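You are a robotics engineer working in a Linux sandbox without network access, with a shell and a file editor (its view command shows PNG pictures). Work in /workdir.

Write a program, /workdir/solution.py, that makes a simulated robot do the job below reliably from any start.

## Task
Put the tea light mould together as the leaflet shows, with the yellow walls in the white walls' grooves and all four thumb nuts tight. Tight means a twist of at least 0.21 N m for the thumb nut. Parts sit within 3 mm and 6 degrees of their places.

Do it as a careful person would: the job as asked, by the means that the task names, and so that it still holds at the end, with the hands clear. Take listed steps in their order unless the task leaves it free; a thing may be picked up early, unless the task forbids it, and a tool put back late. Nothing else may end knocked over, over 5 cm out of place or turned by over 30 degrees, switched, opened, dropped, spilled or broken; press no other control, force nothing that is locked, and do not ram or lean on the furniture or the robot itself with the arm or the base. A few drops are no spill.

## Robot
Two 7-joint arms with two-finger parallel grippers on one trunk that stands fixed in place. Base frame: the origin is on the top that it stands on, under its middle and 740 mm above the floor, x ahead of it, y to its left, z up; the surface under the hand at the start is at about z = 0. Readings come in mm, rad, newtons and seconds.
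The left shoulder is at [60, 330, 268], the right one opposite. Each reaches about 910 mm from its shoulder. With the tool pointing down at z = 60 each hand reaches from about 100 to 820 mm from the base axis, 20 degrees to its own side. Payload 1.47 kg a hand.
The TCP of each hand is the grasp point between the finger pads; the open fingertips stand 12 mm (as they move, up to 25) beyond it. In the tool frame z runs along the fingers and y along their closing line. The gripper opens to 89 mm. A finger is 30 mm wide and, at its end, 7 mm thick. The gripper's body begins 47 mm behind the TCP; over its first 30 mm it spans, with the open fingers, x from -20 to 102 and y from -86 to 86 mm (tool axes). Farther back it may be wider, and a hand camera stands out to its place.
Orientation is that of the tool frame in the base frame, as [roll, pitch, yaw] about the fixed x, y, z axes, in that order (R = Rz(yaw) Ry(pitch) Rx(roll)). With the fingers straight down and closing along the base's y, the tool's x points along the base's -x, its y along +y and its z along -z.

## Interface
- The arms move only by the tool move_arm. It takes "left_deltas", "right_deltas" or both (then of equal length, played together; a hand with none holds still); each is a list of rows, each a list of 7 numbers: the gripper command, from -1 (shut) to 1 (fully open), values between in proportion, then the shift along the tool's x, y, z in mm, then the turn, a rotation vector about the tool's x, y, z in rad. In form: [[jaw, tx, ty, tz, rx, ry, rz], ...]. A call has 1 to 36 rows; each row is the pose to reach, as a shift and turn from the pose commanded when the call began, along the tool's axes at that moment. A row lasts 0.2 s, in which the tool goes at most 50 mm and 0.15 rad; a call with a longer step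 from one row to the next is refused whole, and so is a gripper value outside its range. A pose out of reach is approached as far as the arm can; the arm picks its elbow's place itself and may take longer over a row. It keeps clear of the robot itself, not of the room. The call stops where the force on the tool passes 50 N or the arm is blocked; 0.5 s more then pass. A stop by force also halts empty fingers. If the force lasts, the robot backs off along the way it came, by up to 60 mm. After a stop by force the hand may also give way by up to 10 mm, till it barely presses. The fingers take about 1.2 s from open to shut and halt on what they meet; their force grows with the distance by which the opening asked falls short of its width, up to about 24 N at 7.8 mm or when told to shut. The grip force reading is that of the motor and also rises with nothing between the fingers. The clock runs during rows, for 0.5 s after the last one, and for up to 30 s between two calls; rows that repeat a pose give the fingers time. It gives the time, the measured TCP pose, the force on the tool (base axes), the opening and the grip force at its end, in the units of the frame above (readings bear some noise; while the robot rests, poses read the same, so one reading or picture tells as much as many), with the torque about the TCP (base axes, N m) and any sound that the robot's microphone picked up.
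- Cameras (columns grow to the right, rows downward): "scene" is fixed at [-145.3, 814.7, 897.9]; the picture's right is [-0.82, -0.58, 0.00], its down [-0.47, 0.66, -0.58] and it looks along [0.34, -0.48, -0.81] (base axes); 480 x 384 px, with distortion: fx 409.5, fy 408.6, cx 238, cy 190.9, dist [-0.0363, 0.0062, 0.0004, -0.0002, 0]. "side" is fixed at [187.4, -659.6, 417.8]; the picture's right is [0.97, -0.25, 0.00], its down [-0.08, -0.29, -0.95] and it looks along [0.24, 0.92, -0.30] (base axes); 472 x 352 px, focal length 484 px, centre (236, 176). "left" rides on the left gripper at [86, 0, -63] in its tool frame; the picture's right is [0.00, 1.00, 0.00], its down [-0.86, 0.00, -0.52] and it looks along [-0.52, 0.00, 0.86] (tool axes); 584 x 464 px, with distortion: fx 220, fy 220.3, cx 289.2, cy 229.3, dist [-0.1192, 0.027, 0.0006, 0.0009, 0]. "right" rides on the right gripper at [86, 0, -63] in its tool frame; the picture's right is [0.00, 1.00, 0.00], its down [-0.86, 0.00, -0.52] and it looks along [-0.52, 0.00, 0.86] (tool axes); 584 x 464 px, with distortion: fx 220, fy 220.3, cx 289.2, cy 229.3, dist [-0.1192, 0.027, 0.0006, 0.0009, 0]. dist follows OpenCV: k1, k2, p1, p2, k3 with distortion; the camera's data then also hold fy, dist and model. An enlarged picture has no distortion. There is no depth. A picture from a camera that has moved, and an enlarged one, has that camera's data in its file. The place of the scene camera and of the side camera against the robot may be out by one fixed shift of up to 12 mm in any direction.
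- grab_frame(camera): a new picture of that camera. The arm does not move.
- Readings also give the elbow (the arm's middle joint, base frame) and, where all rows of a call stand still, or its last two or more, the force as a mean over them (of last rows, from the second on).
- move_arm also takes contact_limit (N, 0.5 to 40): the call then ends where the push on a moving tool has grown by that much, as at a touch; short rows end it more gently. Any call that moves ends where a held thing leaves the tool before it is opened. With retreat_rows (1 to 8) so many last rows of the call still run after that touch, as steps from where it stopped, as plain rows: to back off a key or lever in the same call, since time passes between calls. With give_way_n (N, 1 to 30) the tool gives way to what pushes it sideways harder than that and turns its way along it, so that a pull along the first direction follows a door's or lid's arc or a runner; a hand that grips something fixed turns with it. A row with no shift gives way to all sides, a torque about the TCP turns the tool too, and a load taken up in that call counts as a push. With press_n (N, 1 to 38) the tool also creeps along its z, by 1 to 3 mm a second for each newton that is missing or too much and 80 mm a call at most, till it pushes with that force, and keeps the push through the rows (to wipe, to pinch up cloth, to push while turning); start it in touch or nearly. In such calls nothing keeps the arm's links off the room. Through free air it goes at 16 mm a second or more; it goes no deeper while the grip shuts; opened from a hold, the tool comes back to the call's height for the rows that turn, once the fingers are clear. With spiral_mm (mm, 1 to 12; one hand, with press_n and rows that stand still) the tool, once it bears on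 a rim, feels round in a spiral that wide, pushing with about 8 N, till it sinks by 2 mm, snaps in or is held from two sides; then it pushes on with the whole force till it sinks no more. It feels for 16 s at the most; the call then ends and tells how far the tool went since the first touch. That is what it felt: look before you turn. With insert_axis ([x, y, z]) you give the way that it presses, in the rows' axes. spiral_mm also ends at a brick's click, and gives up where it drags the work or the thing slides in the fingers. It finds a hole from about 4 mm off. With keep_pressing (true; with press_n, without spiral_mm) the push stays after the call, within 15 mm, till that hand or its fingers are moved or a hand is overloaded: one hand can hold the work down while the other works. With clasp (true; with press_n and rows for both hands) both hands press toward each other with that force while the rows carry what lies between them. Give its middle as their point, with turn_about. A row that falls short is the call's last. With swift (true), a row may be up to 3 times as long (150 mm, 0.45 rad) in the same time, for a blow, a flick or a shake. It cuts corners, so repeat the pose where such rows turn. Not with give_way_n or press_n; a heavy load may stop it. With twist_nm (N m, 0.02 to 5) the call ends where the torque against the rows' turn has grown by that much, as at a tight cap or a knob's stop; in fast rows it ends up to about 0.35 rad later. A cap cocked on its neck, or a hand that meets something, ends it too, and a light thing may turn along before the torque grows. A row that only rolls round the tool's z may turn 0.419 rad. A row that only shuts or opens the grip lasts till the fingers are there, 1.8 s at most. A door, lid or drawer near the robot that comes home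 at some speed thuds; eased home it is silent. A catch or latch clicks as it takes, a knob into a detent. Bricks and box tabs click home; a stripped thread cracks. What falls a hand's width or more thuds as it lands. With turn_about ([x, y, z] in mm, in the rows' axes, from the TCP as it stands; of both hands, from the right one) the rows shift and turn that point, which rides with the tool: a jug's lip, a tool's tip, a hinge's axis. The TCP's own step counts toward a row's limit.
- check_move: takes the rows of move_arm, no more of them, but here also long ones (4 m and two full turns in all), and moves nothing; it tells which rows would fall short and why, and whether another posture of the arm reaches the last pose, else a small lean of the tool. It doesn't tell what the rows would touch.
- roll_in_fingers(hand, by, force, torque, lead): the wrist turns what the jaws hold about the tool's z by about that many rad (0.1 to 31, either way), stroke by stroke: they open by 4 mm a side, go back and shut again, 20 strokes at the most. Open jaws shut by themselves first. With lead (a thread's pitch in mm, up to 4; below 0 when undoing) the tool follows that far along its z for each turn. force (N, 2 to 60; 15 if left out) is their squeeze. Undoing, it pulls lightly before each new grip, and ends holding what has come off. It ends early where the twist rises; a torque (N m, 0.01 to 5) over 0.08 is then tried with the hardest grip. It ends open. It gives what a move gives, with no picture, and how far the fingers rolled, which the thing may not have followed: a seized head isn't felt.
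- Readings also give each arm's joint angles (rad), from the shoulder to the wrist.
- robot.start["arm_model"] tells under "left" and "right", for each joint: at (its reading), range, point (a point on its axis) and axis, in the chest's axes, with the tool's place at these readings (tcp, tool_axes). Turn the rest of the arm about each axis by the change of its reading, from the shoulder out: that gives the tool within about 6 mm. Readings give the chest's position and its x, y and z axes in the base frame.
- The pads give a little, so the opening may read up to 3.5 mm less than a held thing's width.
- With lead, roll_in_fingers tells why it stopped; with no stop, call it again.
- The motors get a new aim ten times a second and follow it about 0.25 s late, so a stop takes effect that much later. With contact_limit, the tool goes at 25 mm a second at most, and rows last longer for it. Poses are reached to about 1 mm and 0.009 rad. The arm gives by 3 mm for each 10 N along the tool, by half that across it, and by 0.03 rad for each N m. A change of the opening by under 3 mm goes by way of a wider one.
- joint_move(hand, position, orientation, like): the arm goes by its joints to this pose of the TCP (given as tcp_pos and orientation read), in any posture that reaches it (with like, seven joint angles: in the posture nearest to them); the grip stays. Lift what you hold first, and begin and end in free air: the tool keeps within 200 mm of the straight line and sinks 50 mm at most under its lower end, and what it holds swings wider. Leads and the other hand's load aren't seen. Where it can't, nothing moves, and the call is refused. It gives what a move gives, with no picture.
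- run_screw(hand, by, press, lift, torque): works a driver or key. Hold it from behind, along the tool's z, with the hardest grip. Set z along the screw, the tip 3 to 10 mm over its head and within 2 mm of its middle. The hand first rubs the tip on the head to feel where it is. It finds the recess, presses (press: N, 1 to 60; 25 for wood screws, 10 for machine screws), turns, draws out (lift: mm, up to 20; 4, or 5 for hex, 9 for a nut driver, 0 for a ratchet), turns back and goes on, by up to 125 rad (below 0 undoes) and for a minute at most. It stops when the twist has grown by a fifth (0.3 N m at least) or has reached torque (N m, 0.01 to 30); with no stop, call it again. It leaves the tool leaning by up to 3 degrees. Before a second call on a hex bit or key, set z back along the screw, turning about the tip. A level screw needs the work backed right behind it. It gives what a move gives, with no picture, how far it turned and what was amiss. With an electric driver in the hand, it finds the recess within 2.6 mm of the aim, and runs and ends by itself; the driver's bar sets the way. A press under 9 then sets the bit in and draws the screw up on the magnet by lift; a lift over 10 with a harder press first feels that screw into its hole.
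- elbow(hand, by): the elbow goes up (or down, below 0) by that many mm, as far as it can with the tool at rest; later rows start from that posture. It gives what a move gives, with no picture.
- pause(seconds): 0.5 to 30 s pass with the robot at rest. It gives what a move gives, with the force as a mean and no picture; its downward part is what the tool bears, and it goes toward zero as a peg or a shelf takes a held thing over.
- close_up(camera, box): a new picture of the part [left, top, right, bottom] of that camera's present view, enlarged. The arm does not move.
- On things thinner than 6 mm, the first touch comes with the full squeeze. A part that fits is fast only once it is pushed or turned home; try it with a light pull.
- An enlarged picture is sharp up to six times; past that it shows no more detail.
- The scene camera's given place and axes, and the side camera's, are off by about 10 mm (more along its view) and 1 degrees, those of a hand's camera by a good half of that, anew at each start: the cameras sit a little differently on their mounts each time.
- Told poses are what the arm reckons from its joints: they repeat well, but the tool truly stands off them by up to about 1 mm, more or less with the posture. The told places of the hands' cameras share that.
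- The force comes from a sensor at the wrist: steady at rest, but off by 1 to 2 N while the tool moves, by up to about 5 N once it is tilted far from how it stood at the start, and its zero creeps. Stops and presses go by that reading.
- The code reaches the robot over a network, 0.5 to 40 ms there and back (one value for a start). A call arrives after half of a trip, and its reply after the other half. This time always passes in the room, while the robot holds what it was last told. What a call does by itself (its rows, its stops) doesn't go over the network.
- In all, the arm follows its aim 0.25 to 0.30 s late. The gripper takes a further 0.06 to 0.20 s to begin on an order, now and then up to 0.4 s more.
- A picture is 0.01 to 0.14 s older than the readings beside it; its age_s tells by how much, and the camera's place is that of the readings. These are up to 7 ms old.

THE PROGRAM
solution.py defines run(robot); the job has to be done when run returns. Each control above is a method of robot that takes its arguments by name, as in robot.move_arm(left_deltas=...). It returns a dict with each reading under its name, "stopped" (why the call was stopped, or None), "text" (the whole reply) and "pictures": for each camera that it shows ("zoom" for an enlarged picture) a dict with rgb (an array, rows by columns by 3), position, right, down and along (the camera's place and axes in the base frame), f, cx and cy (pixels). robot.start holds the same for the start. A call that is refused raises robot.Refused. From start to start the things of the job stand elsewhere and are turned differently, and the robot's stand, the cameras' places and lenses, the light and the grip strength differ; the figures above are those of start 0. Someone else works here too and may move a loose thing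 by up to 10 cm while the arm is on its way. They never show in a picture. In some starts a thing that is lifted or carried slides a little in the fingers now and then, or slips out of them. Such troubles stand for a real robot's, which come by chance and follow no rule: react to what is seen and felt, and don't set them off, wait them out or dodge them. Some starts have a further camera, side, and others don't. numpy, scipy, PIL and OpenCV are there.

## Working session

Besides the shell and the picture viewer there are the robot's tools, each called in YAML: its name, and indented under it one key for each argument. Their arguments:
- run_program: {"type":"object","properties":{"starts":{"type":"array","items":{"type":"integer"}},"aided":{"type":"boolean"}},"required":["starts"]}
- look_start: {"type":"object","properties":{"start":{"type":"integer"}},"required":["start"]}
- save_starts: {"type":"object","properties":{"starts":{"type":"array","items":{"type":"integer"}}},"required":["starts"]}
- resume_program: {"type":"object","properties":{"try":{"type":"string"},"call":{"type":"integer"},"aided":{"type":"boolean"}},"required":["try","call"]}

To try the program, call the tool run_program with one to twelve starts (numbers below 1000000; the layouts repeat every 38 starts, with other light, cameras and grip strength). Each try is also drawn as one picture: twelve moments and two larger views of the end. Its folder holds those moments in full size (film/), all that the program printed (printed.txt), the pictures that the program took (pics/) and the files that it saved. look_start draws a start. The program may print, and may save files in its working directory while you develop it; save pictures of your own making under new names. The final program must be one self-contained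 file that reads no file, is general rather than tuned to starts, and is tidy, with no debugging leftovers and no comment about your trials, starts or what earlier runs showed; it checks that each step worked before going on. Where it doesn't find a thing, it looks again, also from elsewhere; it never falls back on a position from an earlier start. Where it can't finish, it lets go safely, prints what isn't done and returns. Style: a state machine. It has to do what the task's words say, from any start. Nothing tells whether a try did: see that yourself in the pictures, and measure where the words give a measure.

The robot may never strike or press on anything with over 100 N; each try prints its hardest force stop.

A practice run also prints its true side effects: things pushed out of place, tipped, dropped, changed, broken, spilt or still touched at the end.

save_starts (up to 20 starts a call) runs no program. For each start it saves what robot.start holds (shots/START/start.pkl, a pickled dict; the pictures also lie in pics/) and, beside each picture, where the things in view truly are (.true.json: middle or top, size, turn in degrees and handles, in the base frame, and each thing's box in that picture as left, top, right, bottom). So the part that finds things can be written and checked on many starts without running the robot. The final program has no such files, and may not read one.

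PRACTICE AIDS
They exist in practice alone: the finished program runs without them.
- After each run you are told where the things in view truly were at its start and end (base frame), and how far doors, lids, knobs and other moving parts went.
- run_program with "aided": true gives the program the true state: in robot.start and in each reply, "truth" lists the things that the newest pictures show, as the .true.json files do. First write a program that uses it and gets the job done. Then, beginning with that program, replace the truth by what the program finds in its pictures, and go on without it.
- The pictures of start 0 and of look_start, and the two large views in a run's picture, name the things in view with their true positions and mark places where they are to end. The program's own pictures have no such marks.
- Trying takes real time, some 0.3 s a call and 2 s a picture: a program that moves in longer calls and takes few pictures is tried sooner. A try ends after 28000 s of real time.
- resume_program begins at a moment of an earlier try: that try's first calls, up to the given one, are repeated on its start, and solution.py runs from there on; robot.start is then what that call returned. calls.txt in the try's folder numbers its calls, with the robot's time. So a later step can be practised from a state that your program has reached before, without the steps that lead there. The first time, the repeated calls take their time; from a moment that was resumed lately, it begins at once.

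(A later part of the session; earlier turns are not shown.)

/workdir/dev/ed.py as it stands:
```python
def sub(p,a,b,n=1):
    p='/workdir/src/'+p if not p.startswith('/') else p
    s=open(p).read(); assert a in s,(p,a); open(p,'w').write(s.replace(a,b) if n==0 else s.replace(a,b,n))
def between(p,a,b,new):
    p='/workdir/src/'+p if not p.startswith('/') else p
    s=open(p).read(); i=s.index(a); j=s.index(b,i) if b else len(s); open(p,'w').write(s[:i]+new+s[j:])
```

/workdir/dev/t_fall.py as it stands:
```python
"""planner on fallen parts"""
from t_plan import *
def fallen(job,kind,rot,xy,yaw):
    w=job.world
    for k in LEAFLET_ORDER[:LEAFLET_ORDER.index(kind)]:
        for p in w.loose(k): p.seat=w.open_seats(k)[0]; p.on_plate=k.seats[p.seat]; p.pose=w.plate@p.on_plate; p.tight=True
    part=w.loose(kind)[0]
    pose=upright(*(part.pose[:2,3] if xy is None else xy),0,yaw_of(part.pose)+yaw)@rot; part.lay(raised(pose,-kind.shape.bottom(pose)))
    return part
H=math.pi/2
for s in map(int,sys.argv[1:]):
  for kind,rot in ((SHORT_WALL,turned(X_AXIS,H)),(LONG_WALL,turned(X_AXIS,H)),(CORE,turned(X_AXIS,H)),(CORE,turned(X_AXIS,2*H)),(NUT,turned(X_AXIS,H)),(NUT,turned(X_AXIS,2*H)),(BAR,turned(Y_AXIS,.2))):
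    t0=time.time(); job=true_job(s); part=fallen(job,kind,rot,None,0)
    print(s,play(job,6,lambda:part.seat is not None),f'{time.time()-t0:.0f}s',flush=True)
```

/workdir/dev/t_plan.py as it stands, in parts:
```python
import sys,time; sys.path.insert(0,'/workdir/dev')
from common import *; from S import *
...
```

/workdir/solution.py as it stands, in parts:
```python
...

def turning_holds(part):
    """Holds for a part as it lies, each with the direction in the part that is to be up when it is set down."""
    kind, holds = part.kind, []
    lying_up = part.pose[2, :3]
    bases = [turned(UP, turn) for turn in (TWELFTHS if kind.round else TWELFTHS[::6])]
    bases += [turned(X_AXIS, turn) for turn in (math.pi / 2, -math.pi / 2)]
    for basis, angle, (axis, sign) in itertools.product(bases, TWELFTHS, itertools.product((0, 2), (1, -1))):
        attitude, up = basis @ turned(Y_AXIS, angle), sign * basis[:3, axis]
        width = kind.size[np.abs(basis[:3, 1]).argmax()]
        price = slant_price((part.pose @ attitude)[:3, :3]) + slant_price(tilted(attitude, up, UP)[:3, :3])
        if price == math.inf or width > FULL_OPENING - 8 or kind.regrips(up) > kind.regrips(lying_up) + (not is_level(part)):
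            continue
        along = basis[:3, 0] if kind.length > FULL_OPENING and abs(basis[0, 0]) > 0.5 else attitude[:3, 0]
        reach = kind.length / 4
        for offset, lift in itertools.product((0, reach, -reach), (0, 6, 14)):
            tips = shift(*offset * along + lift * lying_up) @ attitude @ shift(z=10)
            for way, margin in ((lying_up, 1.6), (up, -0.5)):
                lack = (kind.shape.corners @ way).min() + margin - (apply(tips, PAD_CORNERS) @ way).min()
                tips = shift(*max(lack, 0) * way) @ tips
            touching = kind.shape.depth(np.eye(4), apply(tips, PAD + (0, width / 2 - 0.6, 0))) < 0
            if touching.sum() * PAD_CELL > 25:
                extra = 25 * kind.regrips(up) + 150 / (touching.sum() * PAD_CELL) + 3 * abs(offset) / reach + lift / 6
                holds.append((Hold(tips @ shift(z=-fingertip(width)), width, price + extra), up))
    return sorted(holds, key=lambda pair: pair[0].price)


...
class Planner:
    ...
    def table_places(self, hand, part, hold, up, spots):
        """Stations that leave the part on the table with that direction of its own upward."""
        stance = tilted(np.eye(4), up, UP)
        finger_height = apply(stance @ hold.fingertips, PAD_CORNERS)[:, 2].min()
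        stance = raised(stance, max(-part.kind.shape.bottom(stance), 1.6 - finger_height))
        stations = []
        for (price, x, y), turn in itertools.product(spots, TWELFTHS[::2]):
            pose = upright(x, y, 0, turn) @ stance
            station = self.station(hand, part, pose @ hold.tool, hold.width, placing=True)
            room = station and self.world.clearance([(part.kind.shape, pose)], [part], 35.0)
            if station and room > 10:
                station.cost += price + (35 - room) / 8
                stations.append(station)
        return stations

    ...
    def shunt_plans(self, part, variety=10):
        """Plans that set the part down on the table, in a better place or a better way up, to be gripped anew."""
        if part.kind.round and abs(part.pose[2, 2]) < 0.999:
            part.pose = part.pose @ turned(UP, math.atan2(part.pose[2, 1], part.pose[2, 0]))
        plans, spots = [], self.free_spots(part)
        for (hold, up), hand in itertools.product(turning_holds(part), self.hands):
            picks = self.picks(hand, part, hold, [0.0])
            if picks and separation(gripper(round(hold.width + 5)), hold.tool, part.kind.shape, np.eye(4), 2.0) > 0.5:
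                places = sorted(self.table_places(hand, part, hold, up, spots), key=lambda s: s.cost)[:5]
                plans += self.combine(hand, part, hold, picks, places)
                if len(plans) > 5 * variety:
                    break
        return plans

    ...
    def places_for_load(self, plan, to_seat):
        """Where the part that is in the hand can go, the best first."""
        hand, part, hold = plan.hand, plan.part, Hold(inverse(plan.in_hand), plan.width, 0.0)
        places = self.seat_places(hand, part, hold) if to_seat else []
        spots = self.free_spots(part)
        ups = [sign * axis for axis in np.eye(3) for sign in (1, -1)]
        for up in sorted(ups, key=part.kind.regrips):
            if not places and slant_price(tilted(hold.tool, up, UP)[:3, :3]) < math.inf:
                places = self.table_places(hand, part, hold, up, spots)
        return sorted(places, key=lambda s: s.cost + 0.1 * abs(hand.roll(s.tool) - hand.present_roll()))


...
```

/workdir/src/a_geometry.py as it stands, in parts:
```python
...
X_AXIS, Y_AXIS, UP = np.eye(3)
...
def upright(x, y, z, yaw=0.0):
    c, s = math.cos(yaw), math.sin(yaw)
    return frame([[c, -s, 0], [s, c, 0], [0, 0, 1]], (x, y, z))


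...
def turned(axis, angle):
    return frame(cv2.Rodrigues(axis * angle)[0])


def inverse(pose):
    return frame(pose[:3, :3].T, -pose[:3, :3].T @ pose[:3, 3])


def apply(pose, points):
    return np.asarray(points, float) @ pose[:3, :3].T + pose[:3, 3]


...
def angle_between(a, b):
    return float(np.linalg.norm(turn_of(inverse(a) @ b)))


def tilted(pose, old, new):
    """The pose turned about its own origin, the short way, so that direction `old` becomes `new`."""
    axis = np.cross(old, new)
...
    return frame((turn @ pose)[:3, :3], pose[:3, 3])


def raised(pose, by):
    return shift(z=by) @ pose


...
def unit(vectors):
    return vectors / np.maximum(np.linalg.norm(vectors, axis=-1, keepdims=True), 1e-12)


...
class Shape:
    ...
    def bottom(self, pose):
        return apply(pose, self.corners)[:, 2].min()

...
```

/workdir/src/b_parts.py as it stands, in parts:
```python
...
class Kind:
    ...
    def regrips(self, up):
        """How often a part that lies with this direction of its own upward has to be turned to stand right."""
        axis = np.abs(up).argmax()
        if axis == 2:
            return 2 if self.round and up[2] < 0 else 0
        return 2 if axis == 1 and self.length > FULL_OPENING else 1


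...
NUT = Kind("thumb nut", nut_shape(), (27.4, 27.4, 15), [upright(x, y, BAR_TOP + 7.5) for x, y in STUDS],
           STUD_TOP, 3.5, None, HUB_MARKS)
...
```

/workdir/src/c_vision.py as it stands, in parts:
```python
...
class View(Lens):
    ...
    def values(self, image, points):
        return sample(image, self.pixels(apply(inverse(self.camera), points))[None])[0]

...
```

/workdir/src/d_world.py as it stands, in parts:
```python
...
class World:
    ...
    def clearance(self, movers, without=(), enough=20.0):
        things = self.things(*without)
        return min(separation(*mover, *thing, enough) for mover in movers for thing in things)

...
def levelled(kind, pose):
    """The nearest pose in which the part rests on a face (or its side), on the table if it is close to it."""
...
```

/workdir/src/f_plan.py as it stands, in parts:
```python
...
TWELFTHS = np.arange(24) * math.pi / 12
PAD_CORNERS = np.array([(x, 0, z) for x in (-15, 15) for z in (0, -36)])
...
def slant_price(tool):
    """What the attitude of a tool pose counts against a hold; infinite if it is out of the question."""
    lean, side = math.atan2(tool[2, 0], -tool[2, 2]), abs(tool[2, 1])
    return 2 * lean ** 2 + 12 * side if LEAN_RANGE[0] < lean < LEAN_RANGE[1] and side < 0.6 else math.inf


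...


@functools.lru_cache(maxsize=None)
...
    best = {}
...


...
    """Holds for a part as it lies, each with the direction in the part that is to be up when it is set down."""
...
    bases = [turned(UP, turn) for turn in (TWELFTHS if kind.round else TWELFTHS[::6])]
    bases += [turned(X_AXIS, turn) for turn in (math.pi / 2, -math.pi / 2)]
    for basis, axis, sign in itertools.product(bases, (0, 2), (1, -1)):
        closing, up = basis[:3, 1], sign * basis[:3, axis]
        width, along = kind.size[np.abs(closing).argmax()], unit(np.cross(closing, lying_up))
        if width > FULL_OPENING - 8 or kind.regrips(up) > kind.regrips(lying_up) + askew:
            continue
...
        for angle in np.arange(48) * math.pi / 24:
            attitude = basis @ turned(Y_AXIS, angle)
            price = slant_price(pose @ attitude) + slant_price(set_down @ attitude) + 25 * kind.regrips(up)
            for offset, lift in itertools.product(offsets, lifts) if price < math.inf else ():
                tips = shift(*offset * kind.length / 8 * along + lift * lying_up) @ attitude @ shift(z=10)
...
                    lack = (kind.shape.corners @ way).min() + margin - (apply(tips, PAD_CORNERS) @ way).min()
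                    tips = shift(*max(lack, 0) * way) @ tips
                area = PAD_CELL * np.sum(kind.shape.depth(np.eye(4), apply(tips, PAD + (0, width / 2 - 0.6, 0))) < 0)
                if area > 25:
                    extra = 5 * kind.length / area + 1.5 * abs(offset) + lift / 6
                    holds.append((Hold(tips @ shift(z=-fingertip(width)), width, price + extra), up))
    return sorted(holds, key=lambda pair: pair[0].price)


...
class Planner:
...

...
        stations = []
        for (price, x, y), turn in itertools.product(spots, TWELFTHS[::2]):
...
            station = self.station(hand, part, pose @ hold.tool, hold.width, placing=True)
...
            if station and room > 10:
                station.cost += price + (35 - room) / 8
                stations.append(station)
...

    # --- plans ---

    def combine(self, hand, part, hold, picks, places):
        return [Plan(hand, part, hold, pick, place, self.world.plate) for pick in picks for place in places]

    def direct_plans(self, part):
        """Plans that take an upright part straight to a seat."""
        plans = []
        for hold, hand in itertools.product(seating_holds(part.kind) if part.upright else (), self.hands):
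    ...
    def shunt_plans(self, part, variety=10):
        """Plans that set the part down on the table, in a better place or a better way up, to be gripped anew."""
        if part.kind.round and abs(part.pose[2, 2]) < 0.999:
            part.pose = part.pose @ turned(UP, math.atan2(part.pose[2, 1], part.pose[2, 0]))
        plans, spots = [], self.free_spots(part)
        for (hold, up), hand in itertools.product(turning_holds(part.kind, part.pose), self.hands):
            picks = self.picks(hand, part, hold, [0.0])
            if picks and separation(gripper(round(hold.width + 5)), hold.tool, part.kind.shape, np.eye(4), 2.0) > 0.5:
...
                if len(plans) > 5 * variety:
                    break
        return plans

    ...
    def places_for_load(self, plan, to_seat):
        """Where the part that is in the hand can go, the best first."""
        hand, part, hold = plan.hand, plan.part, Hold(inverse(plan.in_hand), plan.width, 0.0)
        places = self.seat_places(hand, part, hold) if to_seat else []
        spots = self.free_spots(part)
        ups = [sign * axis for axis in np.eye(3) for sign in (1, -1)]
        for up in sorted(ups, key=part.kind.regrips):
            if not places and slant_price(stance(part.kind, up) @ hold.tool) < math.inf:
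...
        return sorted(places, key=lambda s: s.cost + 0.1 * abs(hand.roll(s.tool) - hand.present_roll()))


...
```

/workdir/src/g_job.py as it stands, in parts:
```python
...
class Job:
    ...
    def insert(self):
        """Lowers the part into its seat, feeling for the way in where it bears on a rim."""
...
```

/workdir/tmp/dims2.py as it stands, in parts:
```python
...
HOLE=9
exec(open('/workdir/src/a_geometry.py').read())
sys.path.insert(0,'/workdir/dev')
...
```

```bash
cd /workdir && python3 - <<'E'
import sys; sys.path.insert(0,'/workdir/dev')
from ed import *
sub('a_geometry.py','''    axis = np.cross(old, new)
    turn = turned(unit(axis), math.atan2(np.linalg.norm(axis), old @ new))
''','''    axis = np.cross(old, new)
    sine = np.linalg.norm(axis)
    turn = turned(axis / sine if sine > 1e-9 else Y_AXIS, math.atan2(sine, old @ new))
''')
sub('f_plan.py','''for way, margin in ((lying_up, 1.4), (up, -0.5)):''','''for way, margin in ((lying_up, 1.4), (up, -0.5 if kind is NUT else 1.6)):''')
sub('f_plan.py','extra = 150 / area +','extra = 5 * kind.length / area +')
sub('f_plan.py','''def turning_holds(part):
    """Holds for a part as it lies, each with the direction in the part that is to be up when it is set down."""
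    kind, lying_up, holds = part.kind, part.pose[2, :3], []
    askew = angle_between(part.pose, levelled(kind, part.pose)) > 0.3
''','''def stance(kind, up):
    """The pose of a part that rests on the table with that direction of its own upward."""
    pose = tilted(np.eye(4), np.array(up), UP)
    return raised(pose, -kind.shape.bottom(pose))


@functools.lru_cache(maxsize=None)
def onward_holds(kind, up):
    """The best hold of each sort with which a part in that stance is turned further toward standing right."""
    best = {}
    for hold, next_up in turning_holds(kind, stance(kind, up), (0,), (0,)):
        level = abs(hold.tool[:3, 1] @ up) < 0.01
        if level and kind.regrips(next_up) < kind.regrips(up):
            best.setdefault((*hold.tool[:3, 1].round(2), *next_up.round(2)), hold)
    return list(best.values())[:8]


def turning_holds(kind, pose, offsets=(0, 1, -1, 2, -2), lifts=(0, 6, 14)):
    """Holds for a part as it lies, each with the direction in the part that is to be up when it is set down."""
    lying_up, holds = pose[2, :3], []
    askew = angle_between(pose, levelled(kind, pose)) > 0.3
''')
sub('f_plan.py','''        stance = tilted(np.eye(4), up, UP)
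        for angle''','''        set_down = stance(kind, up)
        for angle''')
sub('f_plan.py','slant_price(part.pose @ attitude) + slant_price(stance @ attitude)','slant_price(pose @ attitude) + slant_price(set_down @ attitude)')
sub('f_plan.py','itertools.product((0, 1, -1, 2, -2), (0, 6, 14)) if','itertools.product(offsets, lifts) if')
sub('f_plan.py','slant_price(tilted(np.eye(4), up, UP) @ hold.tool)','slant_price(stance(part.kind, up) @ hold.tool)')
sub('f_plan.py','itertools.product(turning_holds(part), self.hands)','itertools.product(turning_holds(part.kind, part.pose), self.hands)')
between('f_plan.py','    def table_places','    # --- plans ---','''    def table_places(self, hand, part, hold, up, spots, count=5):
        """The best stations that leave the part on the table with that direction of its own upward."""
        kind, resting = part.kind, stance(part.kind, up)
        resting = raised(resting, max(0.0, 1.6 - apply(resting @ hold.fingertips, PAD_CORNERS)[:, 2].min()))
        stations = []
        for (price, x, y), turn in itertools.product(spots, TWELFTHS[::2]):
            pose = upright(x, y, 0, turn) @ resting
            station = self.station(hand, part, pose @ hold.tool, hold.width, placing=True)
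            room = station and self.world.clearance([(kind.shape, pose)], [part], 35.0)
            if station and room > 10:
                station.cost += price + (35 - room) / 8
                stations.append(station)
        stations.sort(key=lambda s: s.cost)
        if kind.regrips(up):
            del stations[6 * count:]
            for station in stations:
                pose = station.tool @ inverse(hold.tool)
                onward = [self.station(each, part, pose @ other.tool, other.width)
                          for other in onward_holds(kind, tuple(up.round(6))) for each in self.hands]
                station.cost += min((s.cost for s in onward if s), default=20.0)
        return sorted(stations, key=lambda s: s.cost)[:count]

''')
sub('f_plan.py','''                places = sorted(self.table_places(hand, part, hold, up, spots), key=lambda s: s.cost)[:5]
                plans += self.combine(hand, part, hold, picks, places)
''','''                plans += self.combine(hand, part, hold, picks, self.table_places(hand, part, hold, up, spots))
''')
sub('f_plan.py','places = self.table_places(hand, part, hold, up, spots)\n        return','places = self.table_places(hand, part, hold, up, spots, 12)\n        return')
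E
(python3 dev/t_fall.py 0 3 > tmp/p1.txt 2>&1 &  python3 dev/t_fall.py 21 15 > tmp/p2.txt 2>&1; wait); cat tmp/p1.txt tmp/p2.txt
```

```text
0 [short wall l9/-0.39>1.18 w65 o81 at[380. 600.  20.] drop-0.0] l3 l3 3s
0 [long wall l34/-0.39>1.18 w40 o56 at[480. 640. 110.] drop0.0] [long wall l12/1.18>-0.39 w20 o36 at[480. 640.  20.] drop0.0] l4 7s
0 [mould core l26>-0.00 w19 o35 at[480. -20.  20.] drop0.0] [mould core l5/-0.52>1.05 w40 o56 at[480. -20.  10.] drop0.0] l1 15s
0 [mould core l31/1.05>-0.52 w40 o56 at[480. -20.  20.] drop-0.0] [mould core r8/-0.52>1.05 w40 o56 at[480. -20.  10.] drop0.0] l1 17s
0 [thumb nut l6/-0.52>1.05 w27 o43 at[420. -40.   8.] drop2.1] l1 l1 l1 16s
0 [thumb nut l33/1.18>-0.39 w27 o43 at[420. -40.  14.] drop2.1] [thumb nut l6/-0.52>1.05 w27 o43 at[420. -40.   8.] drop2.1] l1 l1 l1 24s
0 [clamp bar l7/-0.20>-0.00 w36 o52 at[460. -20.   4.] drop0.0] l1 2s
3 [short wall l7/-0.52>1.05 w65 o81 at[ 300. -240.   20.] drop0.0] l3 l3 4s
3 [long wall l33/-0.52>1.05 w40 o56 at[340. 560. 110.] drop0.0] [long wall l6/1.18>-0.39 w20 o36 at[340. 560.  20.] drop-0.0] l3 l4 5s
3 [mould core l6/-0.52>1.05 w40 o56 at[ 320. -240.   10.] drop0.0] l1 4s
3 [mould core r34/1.05>-0.52 w40 o56 at[ 320. -240.   20.] drop-0.0] [mould core l5/1.05>-0.52 w40 o56 at[ 320. -240.   10.] drop0.0] r1 11s
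3 [thumb nut l6/-0.52>1.05 w27 o43 at[ 340. -240.    8.] drop2.1] l1 l1 l1 l2 19s
3 [thumb nut l34/1.18>-0.39 w27 o43 at[ 340. -240.   14.] drop2.1] [thumb nut r9/1.05>-0.52 w27 o43 at[ 340. -240.    8.] drop2.1] r1 l1 l1 l2 32s
3 [clamp bar l7/-0.20>-0.00 w36 o52 at[ 300. -240.    4.] drop0.0] l1 3s
21 [short wall l28>-0.00 w65 o81 at[300. 360.   6.] drop0.0] [short wall l7/-0.39>1.18 w65 o81 at[360. 400.  20.] drop0.0] l3 10s
21 [long wall l33/-0.52>1.05 w40 o56 at[480. 460. 110.] drop0.0] [long wall l6/1.18>-0.39 w20 o36 at[480. 460.  20.] drop-0.0] l3 4s
21 [mould core l28/0.13>0.13 w19 o35 at[240. 500.  20.] drop-0.0] [mould core l6/-0.52>1.05 w40 o56 at[360. 560.  10.] drop0.0] l1 l1 8s
21 [mould core l33/-0.52>1.05 w40 o56 at[300. 540.  20.] drop0.0] [mould core l6/-0.52>1.05 w40 o56 at[300. 540.  10.] drop0.0] l1 l1 8s
21 [thumb nut l26>-0.00 w15 o31 at[180. 100.  14.] drop0.0] [thumb nut l6/-0.52>1.05 w27 o43 at[180. 100.   8.] drop2.1] l1 l1 l1 21s
21 [thumb nut l32/1.18>-0.39 w27 o43 at[180. 100.  14.] drop2.1] [thumb nut l6/1.18>-0.39 w27 o43 at[180. 100.   8.] drop2.1] l1 l1 l1 20s
21 [clamp bar l9/-0.20>-0.00 w36 o52 at[340. 340.   4.] drop0.0] l1 2s
15 [short wall l7/1.18>-0.39 w65 o81 at[300. 260.  20.] drop0.0] l3 l3 5s
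15 [long wall l36/-0.39>1.18 w40 o56 at[500. 580. 110.] drop0.0] [long wall l10/1.18>-0.39 w20 o36 at[500. 580.  20.] drop-0.0] l4 l4 4s
15 [mould core l10/-0.39>1.18 w40 o56 at[200. 520.  10.] drop0.0] l1 7s
15 [mould core l35/1.05>-0.52 w40 o56 at[180. -80.  20.] drop-0.0] [mould core r10/-0.52>1.05 w40 o56 at[180. 120.  10.] drop0.0] r1 19s
15 l1 l3 l5 NONE:thumb nut[array([ 369., -354.])] 70s
15 [thumb nut l40/1.18>-0.39 w27 o43 at[ 420. -200.   14.] drop2.1] [thumb nut r12/-0.52>1.05 w27 o43 at[180. 120.   8.] drop2.1] r1 r1 40s
15 [clamp bar l9/0.20>-0.00 w36 o52 at[300. 260.   4.] drop0.0] l1 6s
```

```bash
cd /workdir; ls; ls dev src; wc -l src/*.py; cat src/0_head.py src/a_geometry.py
```

```text
dev
pics
runs
shots
solution.py
src
start0
tmp
dev:
S.py
_state.py
build.py
colstat.py
common.py
dimfit.py
dims.py
ed.py
lib0.py
maps.py
mkresume.py
mont.py
ov.py
prof.py
quick.py
rec.py
rect.py
replay.py
t_fall.py
t_nut.py
t_nut2.py
t_plan.py
t_start.py
views.py

src:
0_head.py
a_geometry.py
b_parts.py
c_vision.py
d_world.py
e_hand.py
f_plan.py
g_job.py
    21 src/0_head.py
   237 src/a_geometry.py
   161 src/b_parts.py
   441 src/c_vision.py
   254 src/d_world.py
   196 src/e_hand.py
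   294 src/f_plan.py
   492 src/g_job.py
  2096 total
"""Puts the tea light mould together: cores, long walls, short walls, clamp bars, thumb nuts.

The hand cameras find everything by fitting models of the parts to edges in the pictures.  A state
machine takes one part at a time from the table to its seat and checks each step by sight and feel.
Lengths are in millimetres, angles in radians.
"""

import functools
import itertools
import math

import cv2
import numpy as np
from scipy.spatial import ConvexHull
from scipy.spatial.transform import Rotation

# What a surface looks like.  HOLE marks the rim of a hole, which is darker inside.
BLUE, PINK, YELLOW, PALE, DARK, METAL, NOT_TABLE, HOLE = range(8)
COLOURED = (BLUE, PINK, YELLOW, PALE)       # without bare metal, whose glints make false edges


# ----------------------------------------------------------------------------
# Rigid transforms (4 x 4 matrices, millimetres)
# ----------------------------------------------------------------------------

X_AXIS, Y_AXIS, UP = np.eye(3)


def frame(rotation=None, origin=(0, 0, 0)):
    pose = np.eye(4)
    if rotation is not None:
        pose[:3, :3] = rotation
    pose[:3, 3] = origin
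    return pose


def shift(x=0.0, y=0.0, z=0.0):
    return frame(None, (x, y, z))


def upright(x, y, z, yaw=0.0):
    c, s = math.cos(yaw), math.sin(yaw)
    return frame([[c, -s, 0], [s, c, 0], [0, 0, 1]], (x, y, z))


def nudge(step):
    """The transform of a shift (step[:3]) and a rotation vector (step[3:6])."""
    return frame(cv2.Rodrigues(np.asarray(step[3:6], float))[0], step[:3])


def turned(axis, angle):
    return frame(cv2.Rodrigues(axis * angle)[0])


def inverse(pose):
    return frame(pose[:3, :3].T, -pose[:3, :3].T @ pose[:3, 3])


def apply(pose, points):
    return np.asarray(points, float) @ pose[:3, :3].T + pose[:3, 3]


def turn_of(pose):
    return Rotation.from_matrix(pose[:3, :3]).as_rotvec()


def angle_between(a, b):
    return float(np.linalg.norm(turn_of(inverse(a) @ b)))


def tilted(pose, old, new):
    """The pose turned about its own origin, the short way, so that direction `old` becomes `new`."""
    axis = np.cross(old, new)
    sine = np.linalg.norm(axis)
    turn = turned(axis / sine if sine > 1e-9 else Y_AXIS, math.atan2(sine, old @ new))
    return frame((turn @ pose)[:3, :3], pose[:3, 3])


def raised(pose, by):
    return shift(z=by) @ pose


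def yaw_of(pose):
    return math.atan2(pose[1, 0], pose[0, 0])


def wrap(angle, period=2 * math.pi):
    return (angle + period / 2) % period - period / 2


def unit(vectors):
    return vectors / np.maximum(np.linalg.norm(vectors, axis=-1, keepdims=True), 1e-12)


def gap(a, b):
    """Horizontal distance between two poses."""
    return float(np.linalg.norm(a[:2, 3] - b[:2, 3]))


# ----------------------------------------------------------------------------
# Shapes: convex solids that hide things, and the edges that a camera can see
# ----------------------------------------------------------------------------


def rectangle(length, width):
    return np.array([[1, -1], [1, 1], [-1, 1], [-1, -1]]) * (length / 2, width / 2)


def polygon(radius, sides, centre=(0, 0), phase=0.0):
    angles = phase + np.arange(sides) * 2 * math.pi / sides
    return np.c_[np.cos(angles), np.sin(angles)] * radius + centre


class Shape:
    """Edge samples carry the normals of the two faces that meet there and the tint of the solid."""

    def __init__(self, *tints):
        self.tints = tints          # those for which the whole shape can be mistaken
        self.solids = []
        self.corners = np.zeros((0, 3))
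        self._samples = []
        self._hulls = []

    def edge(self, a, b, face1, face2, tint, step, bevel=0.0, outline_only=False):
        a, b = np.asarray(a, float), np.asarray(b, float)
        count = max(1, int(round(np.linalg.norm(b - a) / step)))
        for part in (np.arange(count) + 0.5) / count:
            self._samples.append([*(a + (b - a) * part), *unit(b - a), *face1, *face2,
                                  tint, bevel, outline_only])

    def solid(self, points):
        points = np.asarray(points, float)
        self._hulls.append(ConvexHull(points))
        self.solids.append(np.unique(self._hulls[-1].equations.round(5), axis=0))
        self.corners = np.vstack([self.corners, points])
        return self

    def post(self, centre, radius, low, high):
        return self.solid([[*p, z] for p in polygon(radius * 1.03, 12, centre) for z in (low, high)])

    def block(self, x, y, z):
        return self.solid(list(itertools.product(x, y, z)))

    def prism(self, outline, low, high, tint, step=4.0, bevel=0.0, smooth=False):
        """An upright prism; with a bevel, the outline and heights are those of its inner core."""
        outline = np.asarray(outline, float)
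        ahead = np.roll(outline, -1, axis=0)
        along = unit(ahead - outline)
        sides = np.c_[along[:, 1], -along[:, 0], np.zeros(len(outline))]
        for i, (a, b) in enumerate(zip(outline, ahead)):
            self.edge([*a, high], [*b, high], UP, sides[i], tint, step, bevel)
            self.edge([*a, low], [*b, low], -UP, sides[i], tint, step, bevel)
            if np.cross(sides[i - 1], sides[i])[2] > 0:
                self.edge([*a, low], [*a, high], sides[i - 1], sides[i], tint, step, bevel, smooth)
        outer = outline + bevel * (sides + np.roll(sides, 1, axis=0))[:, :2]
        return self.solid([[*p, z] for p in outer for z in (low - bevel, high + bevel)])

    def hole(self, centre, radius, height, facing=1):
        for way in polygon(1.0, 16):
            point, along = np.r_[centre + radius * way, height], np.array([-way[1], way[0], 0])
            self.edge(point - 0.01 * along, point + 0.01 * along, facing * UP, np.r_[-way, 0], HOLE, 1.0)
        return self

    def add(self, other, pose):
        for hull in other._hulls:
            self.solid(apply(pose, hull.points))
        vectors = other.samples[:, :12].reshape(-1, 4, 3) @ pose[:3, :3].T
        vectors[:, 0] += pose[:3, 3]
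        self._samples += np.c_[vectors.reshape(-1, 12), other.samples[:, 12:]].tolist()
        return self

    def bottom(self, pose):
        return apply(pose, self.corners)[:, 2].min()

    def samples(self):
        return np.array(self._samples, float)

    def skin(self):
        """Points along the edges of the solids, for measuring clearances."""
        points = [self.corners]
        for hull in self._hulls:
            for face, beside in enumerate(hull.neighbors):
                for k, other in enumerate(beside):
                    if other > face and hull.equations[face, :3] @ hull.equations[other, :3] < 0.999:
                        a, b = hull.points[np.delete(hull.simplices[face], k)]
                        points.append(np.linspace(a, b, 2 + int(np.linalg.norm(b - a) / 7))[1:-1])
        return np.vstack(points)

    def ball(self):
        middle = (self.corners.min(axis=0) + self.corners.max(axis=0)) / 2
        return middle, np.linalg.norm(self.corners - middle, axis=1).max()

    def first_hit(self, pose, eye, points, margin=0.0):
        """At what fraction of the way from the eye to each point the shape is met; 1 where it is not."""
        back = inverse(pose)
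        start, rays = apply(back, eye), apply(back, points) - apply(back, eye)
        middle, radius = self.ball
        near = np.linalg.norm(np.cross(unit(rays), middle - start), axis=1) < radius + 2 * abs(margin)
        rays, hits = rays[near], np.ones(len(rays))
        for planes in self.solids if len(rays) else ():
            room = margin - planes[:, 3] - planes[:, :3] @ start
            rate = rays @ planes[:, :3].T
            with np.errstate(divide="ignore", invalid="ignore"):
                crossing = room / rate
            enter = np.maximum(np.where(rate < 0, crossing, 0.0).max(axis=1), 0.0)
            leave = np.where(rate >= 0, crossing, 1.0).min(axis=1)
            hits[near] = np.minimum(hits[near], np.where(enter < leave, enter, 1.0))
        return hits

    def hides(self, pose, eye, points, margin=0.0):
        return self.first_hit(pose, eye, points, margin) < 1

    def depth(self, pose, points):
        """Roughly how far each point is outside the shape (negative inside)."""
        local = apply(inverse(pose), points)
        return np.min([(local @ p[:, :3].T + p[:, 3]).max(axis=1) for p in self.solids], axis=0)

    def visible_edges(self, pose, eye, others=()):
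        """Edge points, tangents and outward normals (own frame), tints, and which are outlines."""
        table = self.samples
        own_eye = apply(inverse(pose), eye)
        sight = unit(own_eye - table[:, 0:3])
        front1 = np.sum(sight * table[:, 6:9], axis=1)
        front2 = np.sum(sight * table[:, 9:12], axis=1)
        outline = (front1 > 0) != (front2 > 0)
        crease = (front1 > 0.08) & (front2 > 0.08) & (table[:, 14] == 0)
        rim = table[:, 12] == HOLE
        keep = np.where(rim, front1 > 0.2, outline | crease)
        table, sight, outline, rim = table[keep], sight[keep], outline[keep], rim[keep]
        middle = unit(table[:, 6:9] + table[:, 9:12])
        across = unit(np.cross(table[:, 3:6], sight))
        across *= np.where(np.sum(across * middle, axis=1) < 0, -1.0, 1.0)[:, None]
        outward = np.where(rim[:, None], table[:, 9:12], np.where(outline[:, None], across, middle))
        points = table[:, 0:3] + outward * table[:, 13:14]
        clear = np.where(rim[:, None], table[:, 6:9], outward) * (0.3 + 0.5 * table[:, 13:14])
        seen = ~self.hides(np.eye(4), own_eye, points + clear)
        for shape, place, margin in others:
            seen &= ~shape.hides(place, eye, apply(pose, points), margin)
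        tints = table[:, 12].astype(int)
        return points[seen], table[seen, 3:6], outward[seen], tints[seen], (outline | rim)[seen]


def separation(shape, pose, other, place, enough):
    """A lower bound on the distance between two shapes, worked out only up to `enough`."""
    nearest = enough
    for (one, at), (two, to) in itertools.permutations([(shape, pose), (other, place)]):
        middle, radius = two.ball
        if np.linalg.norm(apply(to, middle) - apply(at, one.ball[0])) > radius + one.ball[1] + enough:
            break
        points = apply(inverse(to) @ at, one.skin)
        inside = (points > two.corners.min(axis=0) - enough) & (points < two.corners.max(axis=0) + enough)
        points = points[inside.all(axis=1)]
        if len(points):
            nearest = min(nearest, two.depth(np.eye(4), points).min())
    return nearest
```

```bash
cd /workdir; cat src/b_parts.py
```

```text
# ----------------------------------------------------------------------------
# The kit, the other things on the table, and the gripper
# ----------------------------------------------------------------------------

PLATE_TOP, MAT_TOP, PIN_TOP, STUD_TOP = 14.0, 20.0, 27.0, 77.0
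STUD_X, STUD_Y, PIN_X, GROOVE_X = 92.0, 38.0, 34.0, 77.0
WALL_TOP = MAT_TOP + 40.0
BAR_TOP = WALL_TOP + 8.0
STUDS = [(i * STUD_X, j * STUD_Y) for i, j in ((1, 1), (-1, -1), (1, -1), (-1, 1))]
REST_TOP = 12.0


def plate_shape():
    shape = Shape().prism(rectangle(248.4, 138.4), 0.8, PLATE_TOP - 0.8, METAL, 6.0, bevel=0.8)
    shape.prism(rectangle(231.0, 111.0), PLATE_TOP + 0.5, MAT_TOP - 0.5, BLUE, 4.0, bevel=0.5)
    for stud in STUDS:
        shape.prism(polygon(2.85, 20, stud), MAT_TOP, STUD_TOP - 0.7, METAL, 5.0, smooth=True)
    for side in (1, -1):
        shape.post((side * PIN_X, 0), 3.0, MAT_TOP, PIN_TOP)
    return shape


def core_shape():
    shape = Shape(PINK).prism(polygon(19.5, 40), -9, 9, PINK, 3.0, bevel=0.5, smooth=True)
    return shape.hole((0, 0), 3.3, -9.5, -1)


def long_wall_shape():
    """The grooves are on the +y side."""
    outline = [(110, -10), (110, 10)]
    for x in (GROOVE_X, -GROOVE_X):
        outline += [(x + 6.8, 10), (x + 6.8, 5.2), (x - 6.8, 5.2), (x - 6.8, 10)]
    shape = Shape(PALE, METAL).prism(outline + [(-110, 10), (-110, -10)], -20, 20, PALE, 4.0)
    for x, side in itertools.product((STUD_X, -STUD_X), (1, -1)):
        shape.hole((x, 0), 3.7, 20 * side, side)
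    return shape


def short_wall_shape():
    return Shape(YELLOW).prism(rectangle(62.6, 9.6), -18.8, 18.8, YELLOW, 2.5, bevel=1.2)


def bar_shape():
    shape = Shape(METAL, PALE).prism(rectangle(104, 36), -4, 4, METAL, 3.0)
    for x, side in itertools.product((STUD_Y, -STUD_Y), (1, -1)):
        shape.hole((x, 0), 3.7, 4 * side, side)
    return shape


def nut_shape():
    """A knob on a narrow brass hub."""
    shape = Shape(DARK).prism(polygon(13.7, 36), -3.5, 7.5, DARK, 3.0, smooth=True).post((0, 0), 7, -7.5, -3.5)
    return shape.hole((0, 0), 3.1, 7.5)


def leaflet_shape():
    """A board that leans away along +x from its foot at x = 0."""
    shape, top = Shape(PALE, METAL, DARK, YELLOW), np.array([160.0, 0, 265])
    front = unit(np.array([-265.0, 0, 160]))
    shape.edge((0, -210, 0), (0, 210, 0), front, -UP, PALE, 10.0)
    for side in (1, -1):
        shape.edge((0, 210 * side, 0), top + (0, 210 * side, 0), front, (0, side, 0), PALE, 10.0)
    return shape.solid([(x, y, z) for x, z in ((0, 0), (160, 265), (193, 0)) for y in (210, -210)])


class Mark:
    """A feature that tells which way round a part is: its points differ in colour from plain ones."""

    def __init__(self, points, plain, facing, channels):
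        self.points, self.plain = np.array(points, float), np.array(plain, float)
        self.facing, self.channels = facing, channels


def ring(radius, height, count=8):
    return np.c_[polygon(radius, count), np.full(count, height)]


GROOVE_MARKS = [Mark([(x + dx, 7.6, 20 * side) for dx in (-3, 0, 3)], [(x + dx, 7.6, 20 * side) for dx in (-13, 14, -18)],
                     side * UP, (2, 2, 1)) for x in (GROOVE_X, -GROOVE_X) for side in (1, -1)]
HOLE_MARKS = [Mark(ring(1.0, -9.5, 4), ring(9.0, -9.5), -UP, (0, 0, 1))]
HUB_MARKS = [Mark(ring(5.3, -7.5), ring(11.5, -3.5), -UP, (0, 1, 0))] + [
    Mark([7 * way - 5.5 * UP], [13.7 * way + 2 * UP], way, (0, 1, 0)) for way in ring(1, 0)]


class Kind:
    """A kind of part.  Its frame is at its middle, z up, and the fingers close along its y to seat it."""

    def __init__(self, name, shape, size, seats, entry, tip_height, symmetry, marks=()):
        self.name, self.shape, self.tint, self.seats = name, shape, shape.tints[0], seats
        self.size = np.array(size, float)
        self.length, self.width, self.height = size
        self.entry = entry              # height at which its underside first meets the mould
        self.tip_height = tip_height    # of the fingertips over its underside
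        self.round = symmetry is None
        self.turns = np.arange(24) * math.pi / 12 if self.round else symmetry   # about z, leaving it the same
        self.marks = marks
        self.edges = shape.samples[shape.samples[:, 12] == self.tint]
        body = shift(z=self.edges[:, 2].mean())
        self.flip = body @ turned(Y_AXIS if self.round else UP, math.pi) @ inverse(body)    # only marks show it

    @property
    def outline(self):
        return polygon(self.width / 2, 16) if self.round else rectangle(self.length, self.width)

    def regrips(self, up):
        """How often a part that lies with this direction of its own upward has to be turned to stand right."""
        axis = np.abs(up).argmax()
        if axis == 2:
            return 2 if self.round and up[2] < 0 else 0
        return 2 if axis == 1 and self.length > FULL_OPENING else 1


PLATE = plate_shape()
CORE = Kind("mould core", core_shape(), (40, 40, 19), [upright(s * PIN_X, 0, MAT_TOP + 9.5) for s in (1, -1)],
            PIN_TOP, 3.5, None, HOLE_MARKS)
LONG_WALL = Kind("long wall", long_wall_shape(), (220, 20, 40),
                 [upright(0, -STUD_Y, MAT_TOP + 20), upright(0, STUD_Y, MAT_TOP + 20, math.pi)],
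                 STUD_TOP, 21.0, (0,), GROOVE_MARKS)
SHORT_WALL = Kind("short wall", short_wall_shape(), (65, 12, 40),
                  [upright(s * GROOVE_X, 0, MAT_TOP + 20, math.pi / 2) for s in (1, -1)], WALL_TOP, 21.0, (0, math.pi))
BAR = Kind("clamp bar", bar_shape(), (104, 36, 8),
           [upright(s * STUD_X, 0, WALL_TOP + 4, math.pi / 2) for s in (1, -1)], STUD_TOP, 1.5, (0, math.pi))
NUT = Kind("thumb nut", nut_shape(), (27.4, 27.4, 15), [upright(x, y, BAR_TOP + 7.5) for x, y in STUDS],
           STUD_TOP, 3.5, None, HUB_MARKS)
LEAFLET_ORDER = (CORE, LONG_WALL, SHORT_WALL, BAR, NUT)

LEAFLET = leaflet_shape()
CLOCK = Shape(DARK, PALE, METAL).prism(polygon(110, 48), 40, 52, NOT_TABLE, 15.0, smooth=True).post((0, 0), 71, 0, 40)
BAR_REST = (Shape(YELLOW, PINK).block((17, 27), (-60, 60), (0, REST_TOP)).block((-27, -17), (-60, 60), (0, REST_TOP))
            .block((-17, 17), (-5, 5), (0, 5)))
ARM_BASE = (Shape(PALE, METAL).post((0, 0), 65, 0, 12).post((0, 0), 49, 0, 160).post((0, 0), 85, 160, 340)
            .block((-110, 0), (-35, 35), (0, 60)))
TRUNK = (Shape(DARK, PALE, METAL).post((0, 0), 52, 0, 75).block((-115, 68), (-30, 30), (70, 105))
         .solid([(x + dx, y, z) for x, z in ((0, 100), (-110, 760)) for dx in (-25, 25) for y in (-25, 25)]))

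FULL_OPENING = 89.0
WRIST_BACK, WRIST_OFFSET = 247.0, 76.0


def fingertip(opening):
    """How far the fingertips stand beyond the TCP; they swing out on links as they close."""
    return math.sqrt(54.7 ** 2 - (opening / 2 - 9) ** 2) - 29.7


@functools.lru_cache(maxsize=None)
def gripper(opening, with_camera=True):
    shape, half, tip = Shape(), opening / 2, fingertip(opening)
    for s in (1, -1):
        shape.block((-15.3, 15.3), (s * half, s * (half + 7.5)), (tip - 39, tip))
        shape.block((-9.5, 9.5), (s * half, s * (half + 14)), (tip - 40, tip - 9))
        shape.block((-14, 14), (s * min(half, 25), s * (half + 18)), (-47, tip - 36))
        links = ((half + 5, tip - 40), (half + 18, tip - 40), (min(half + 49, 88), tip - 58),
                 (min(half + 49, 88), tip - 76), (45, -85))
        shape.solid([(x, s * y, z) for x in (-8, 8) for y, z in links])
    shape.solid([(s * x, y, z) for s in (1, -1) for x, z in ((24, -43), (34, -140)) for y in (-50, 50)])
    if with_camera:
        shape.block((-52, -25), (-18, 18), (-108, -68)).block((60, 106), (-24, 24), (-95, -52))
        shape.post((0, 0), 50, -300, -140)
    return shape
```

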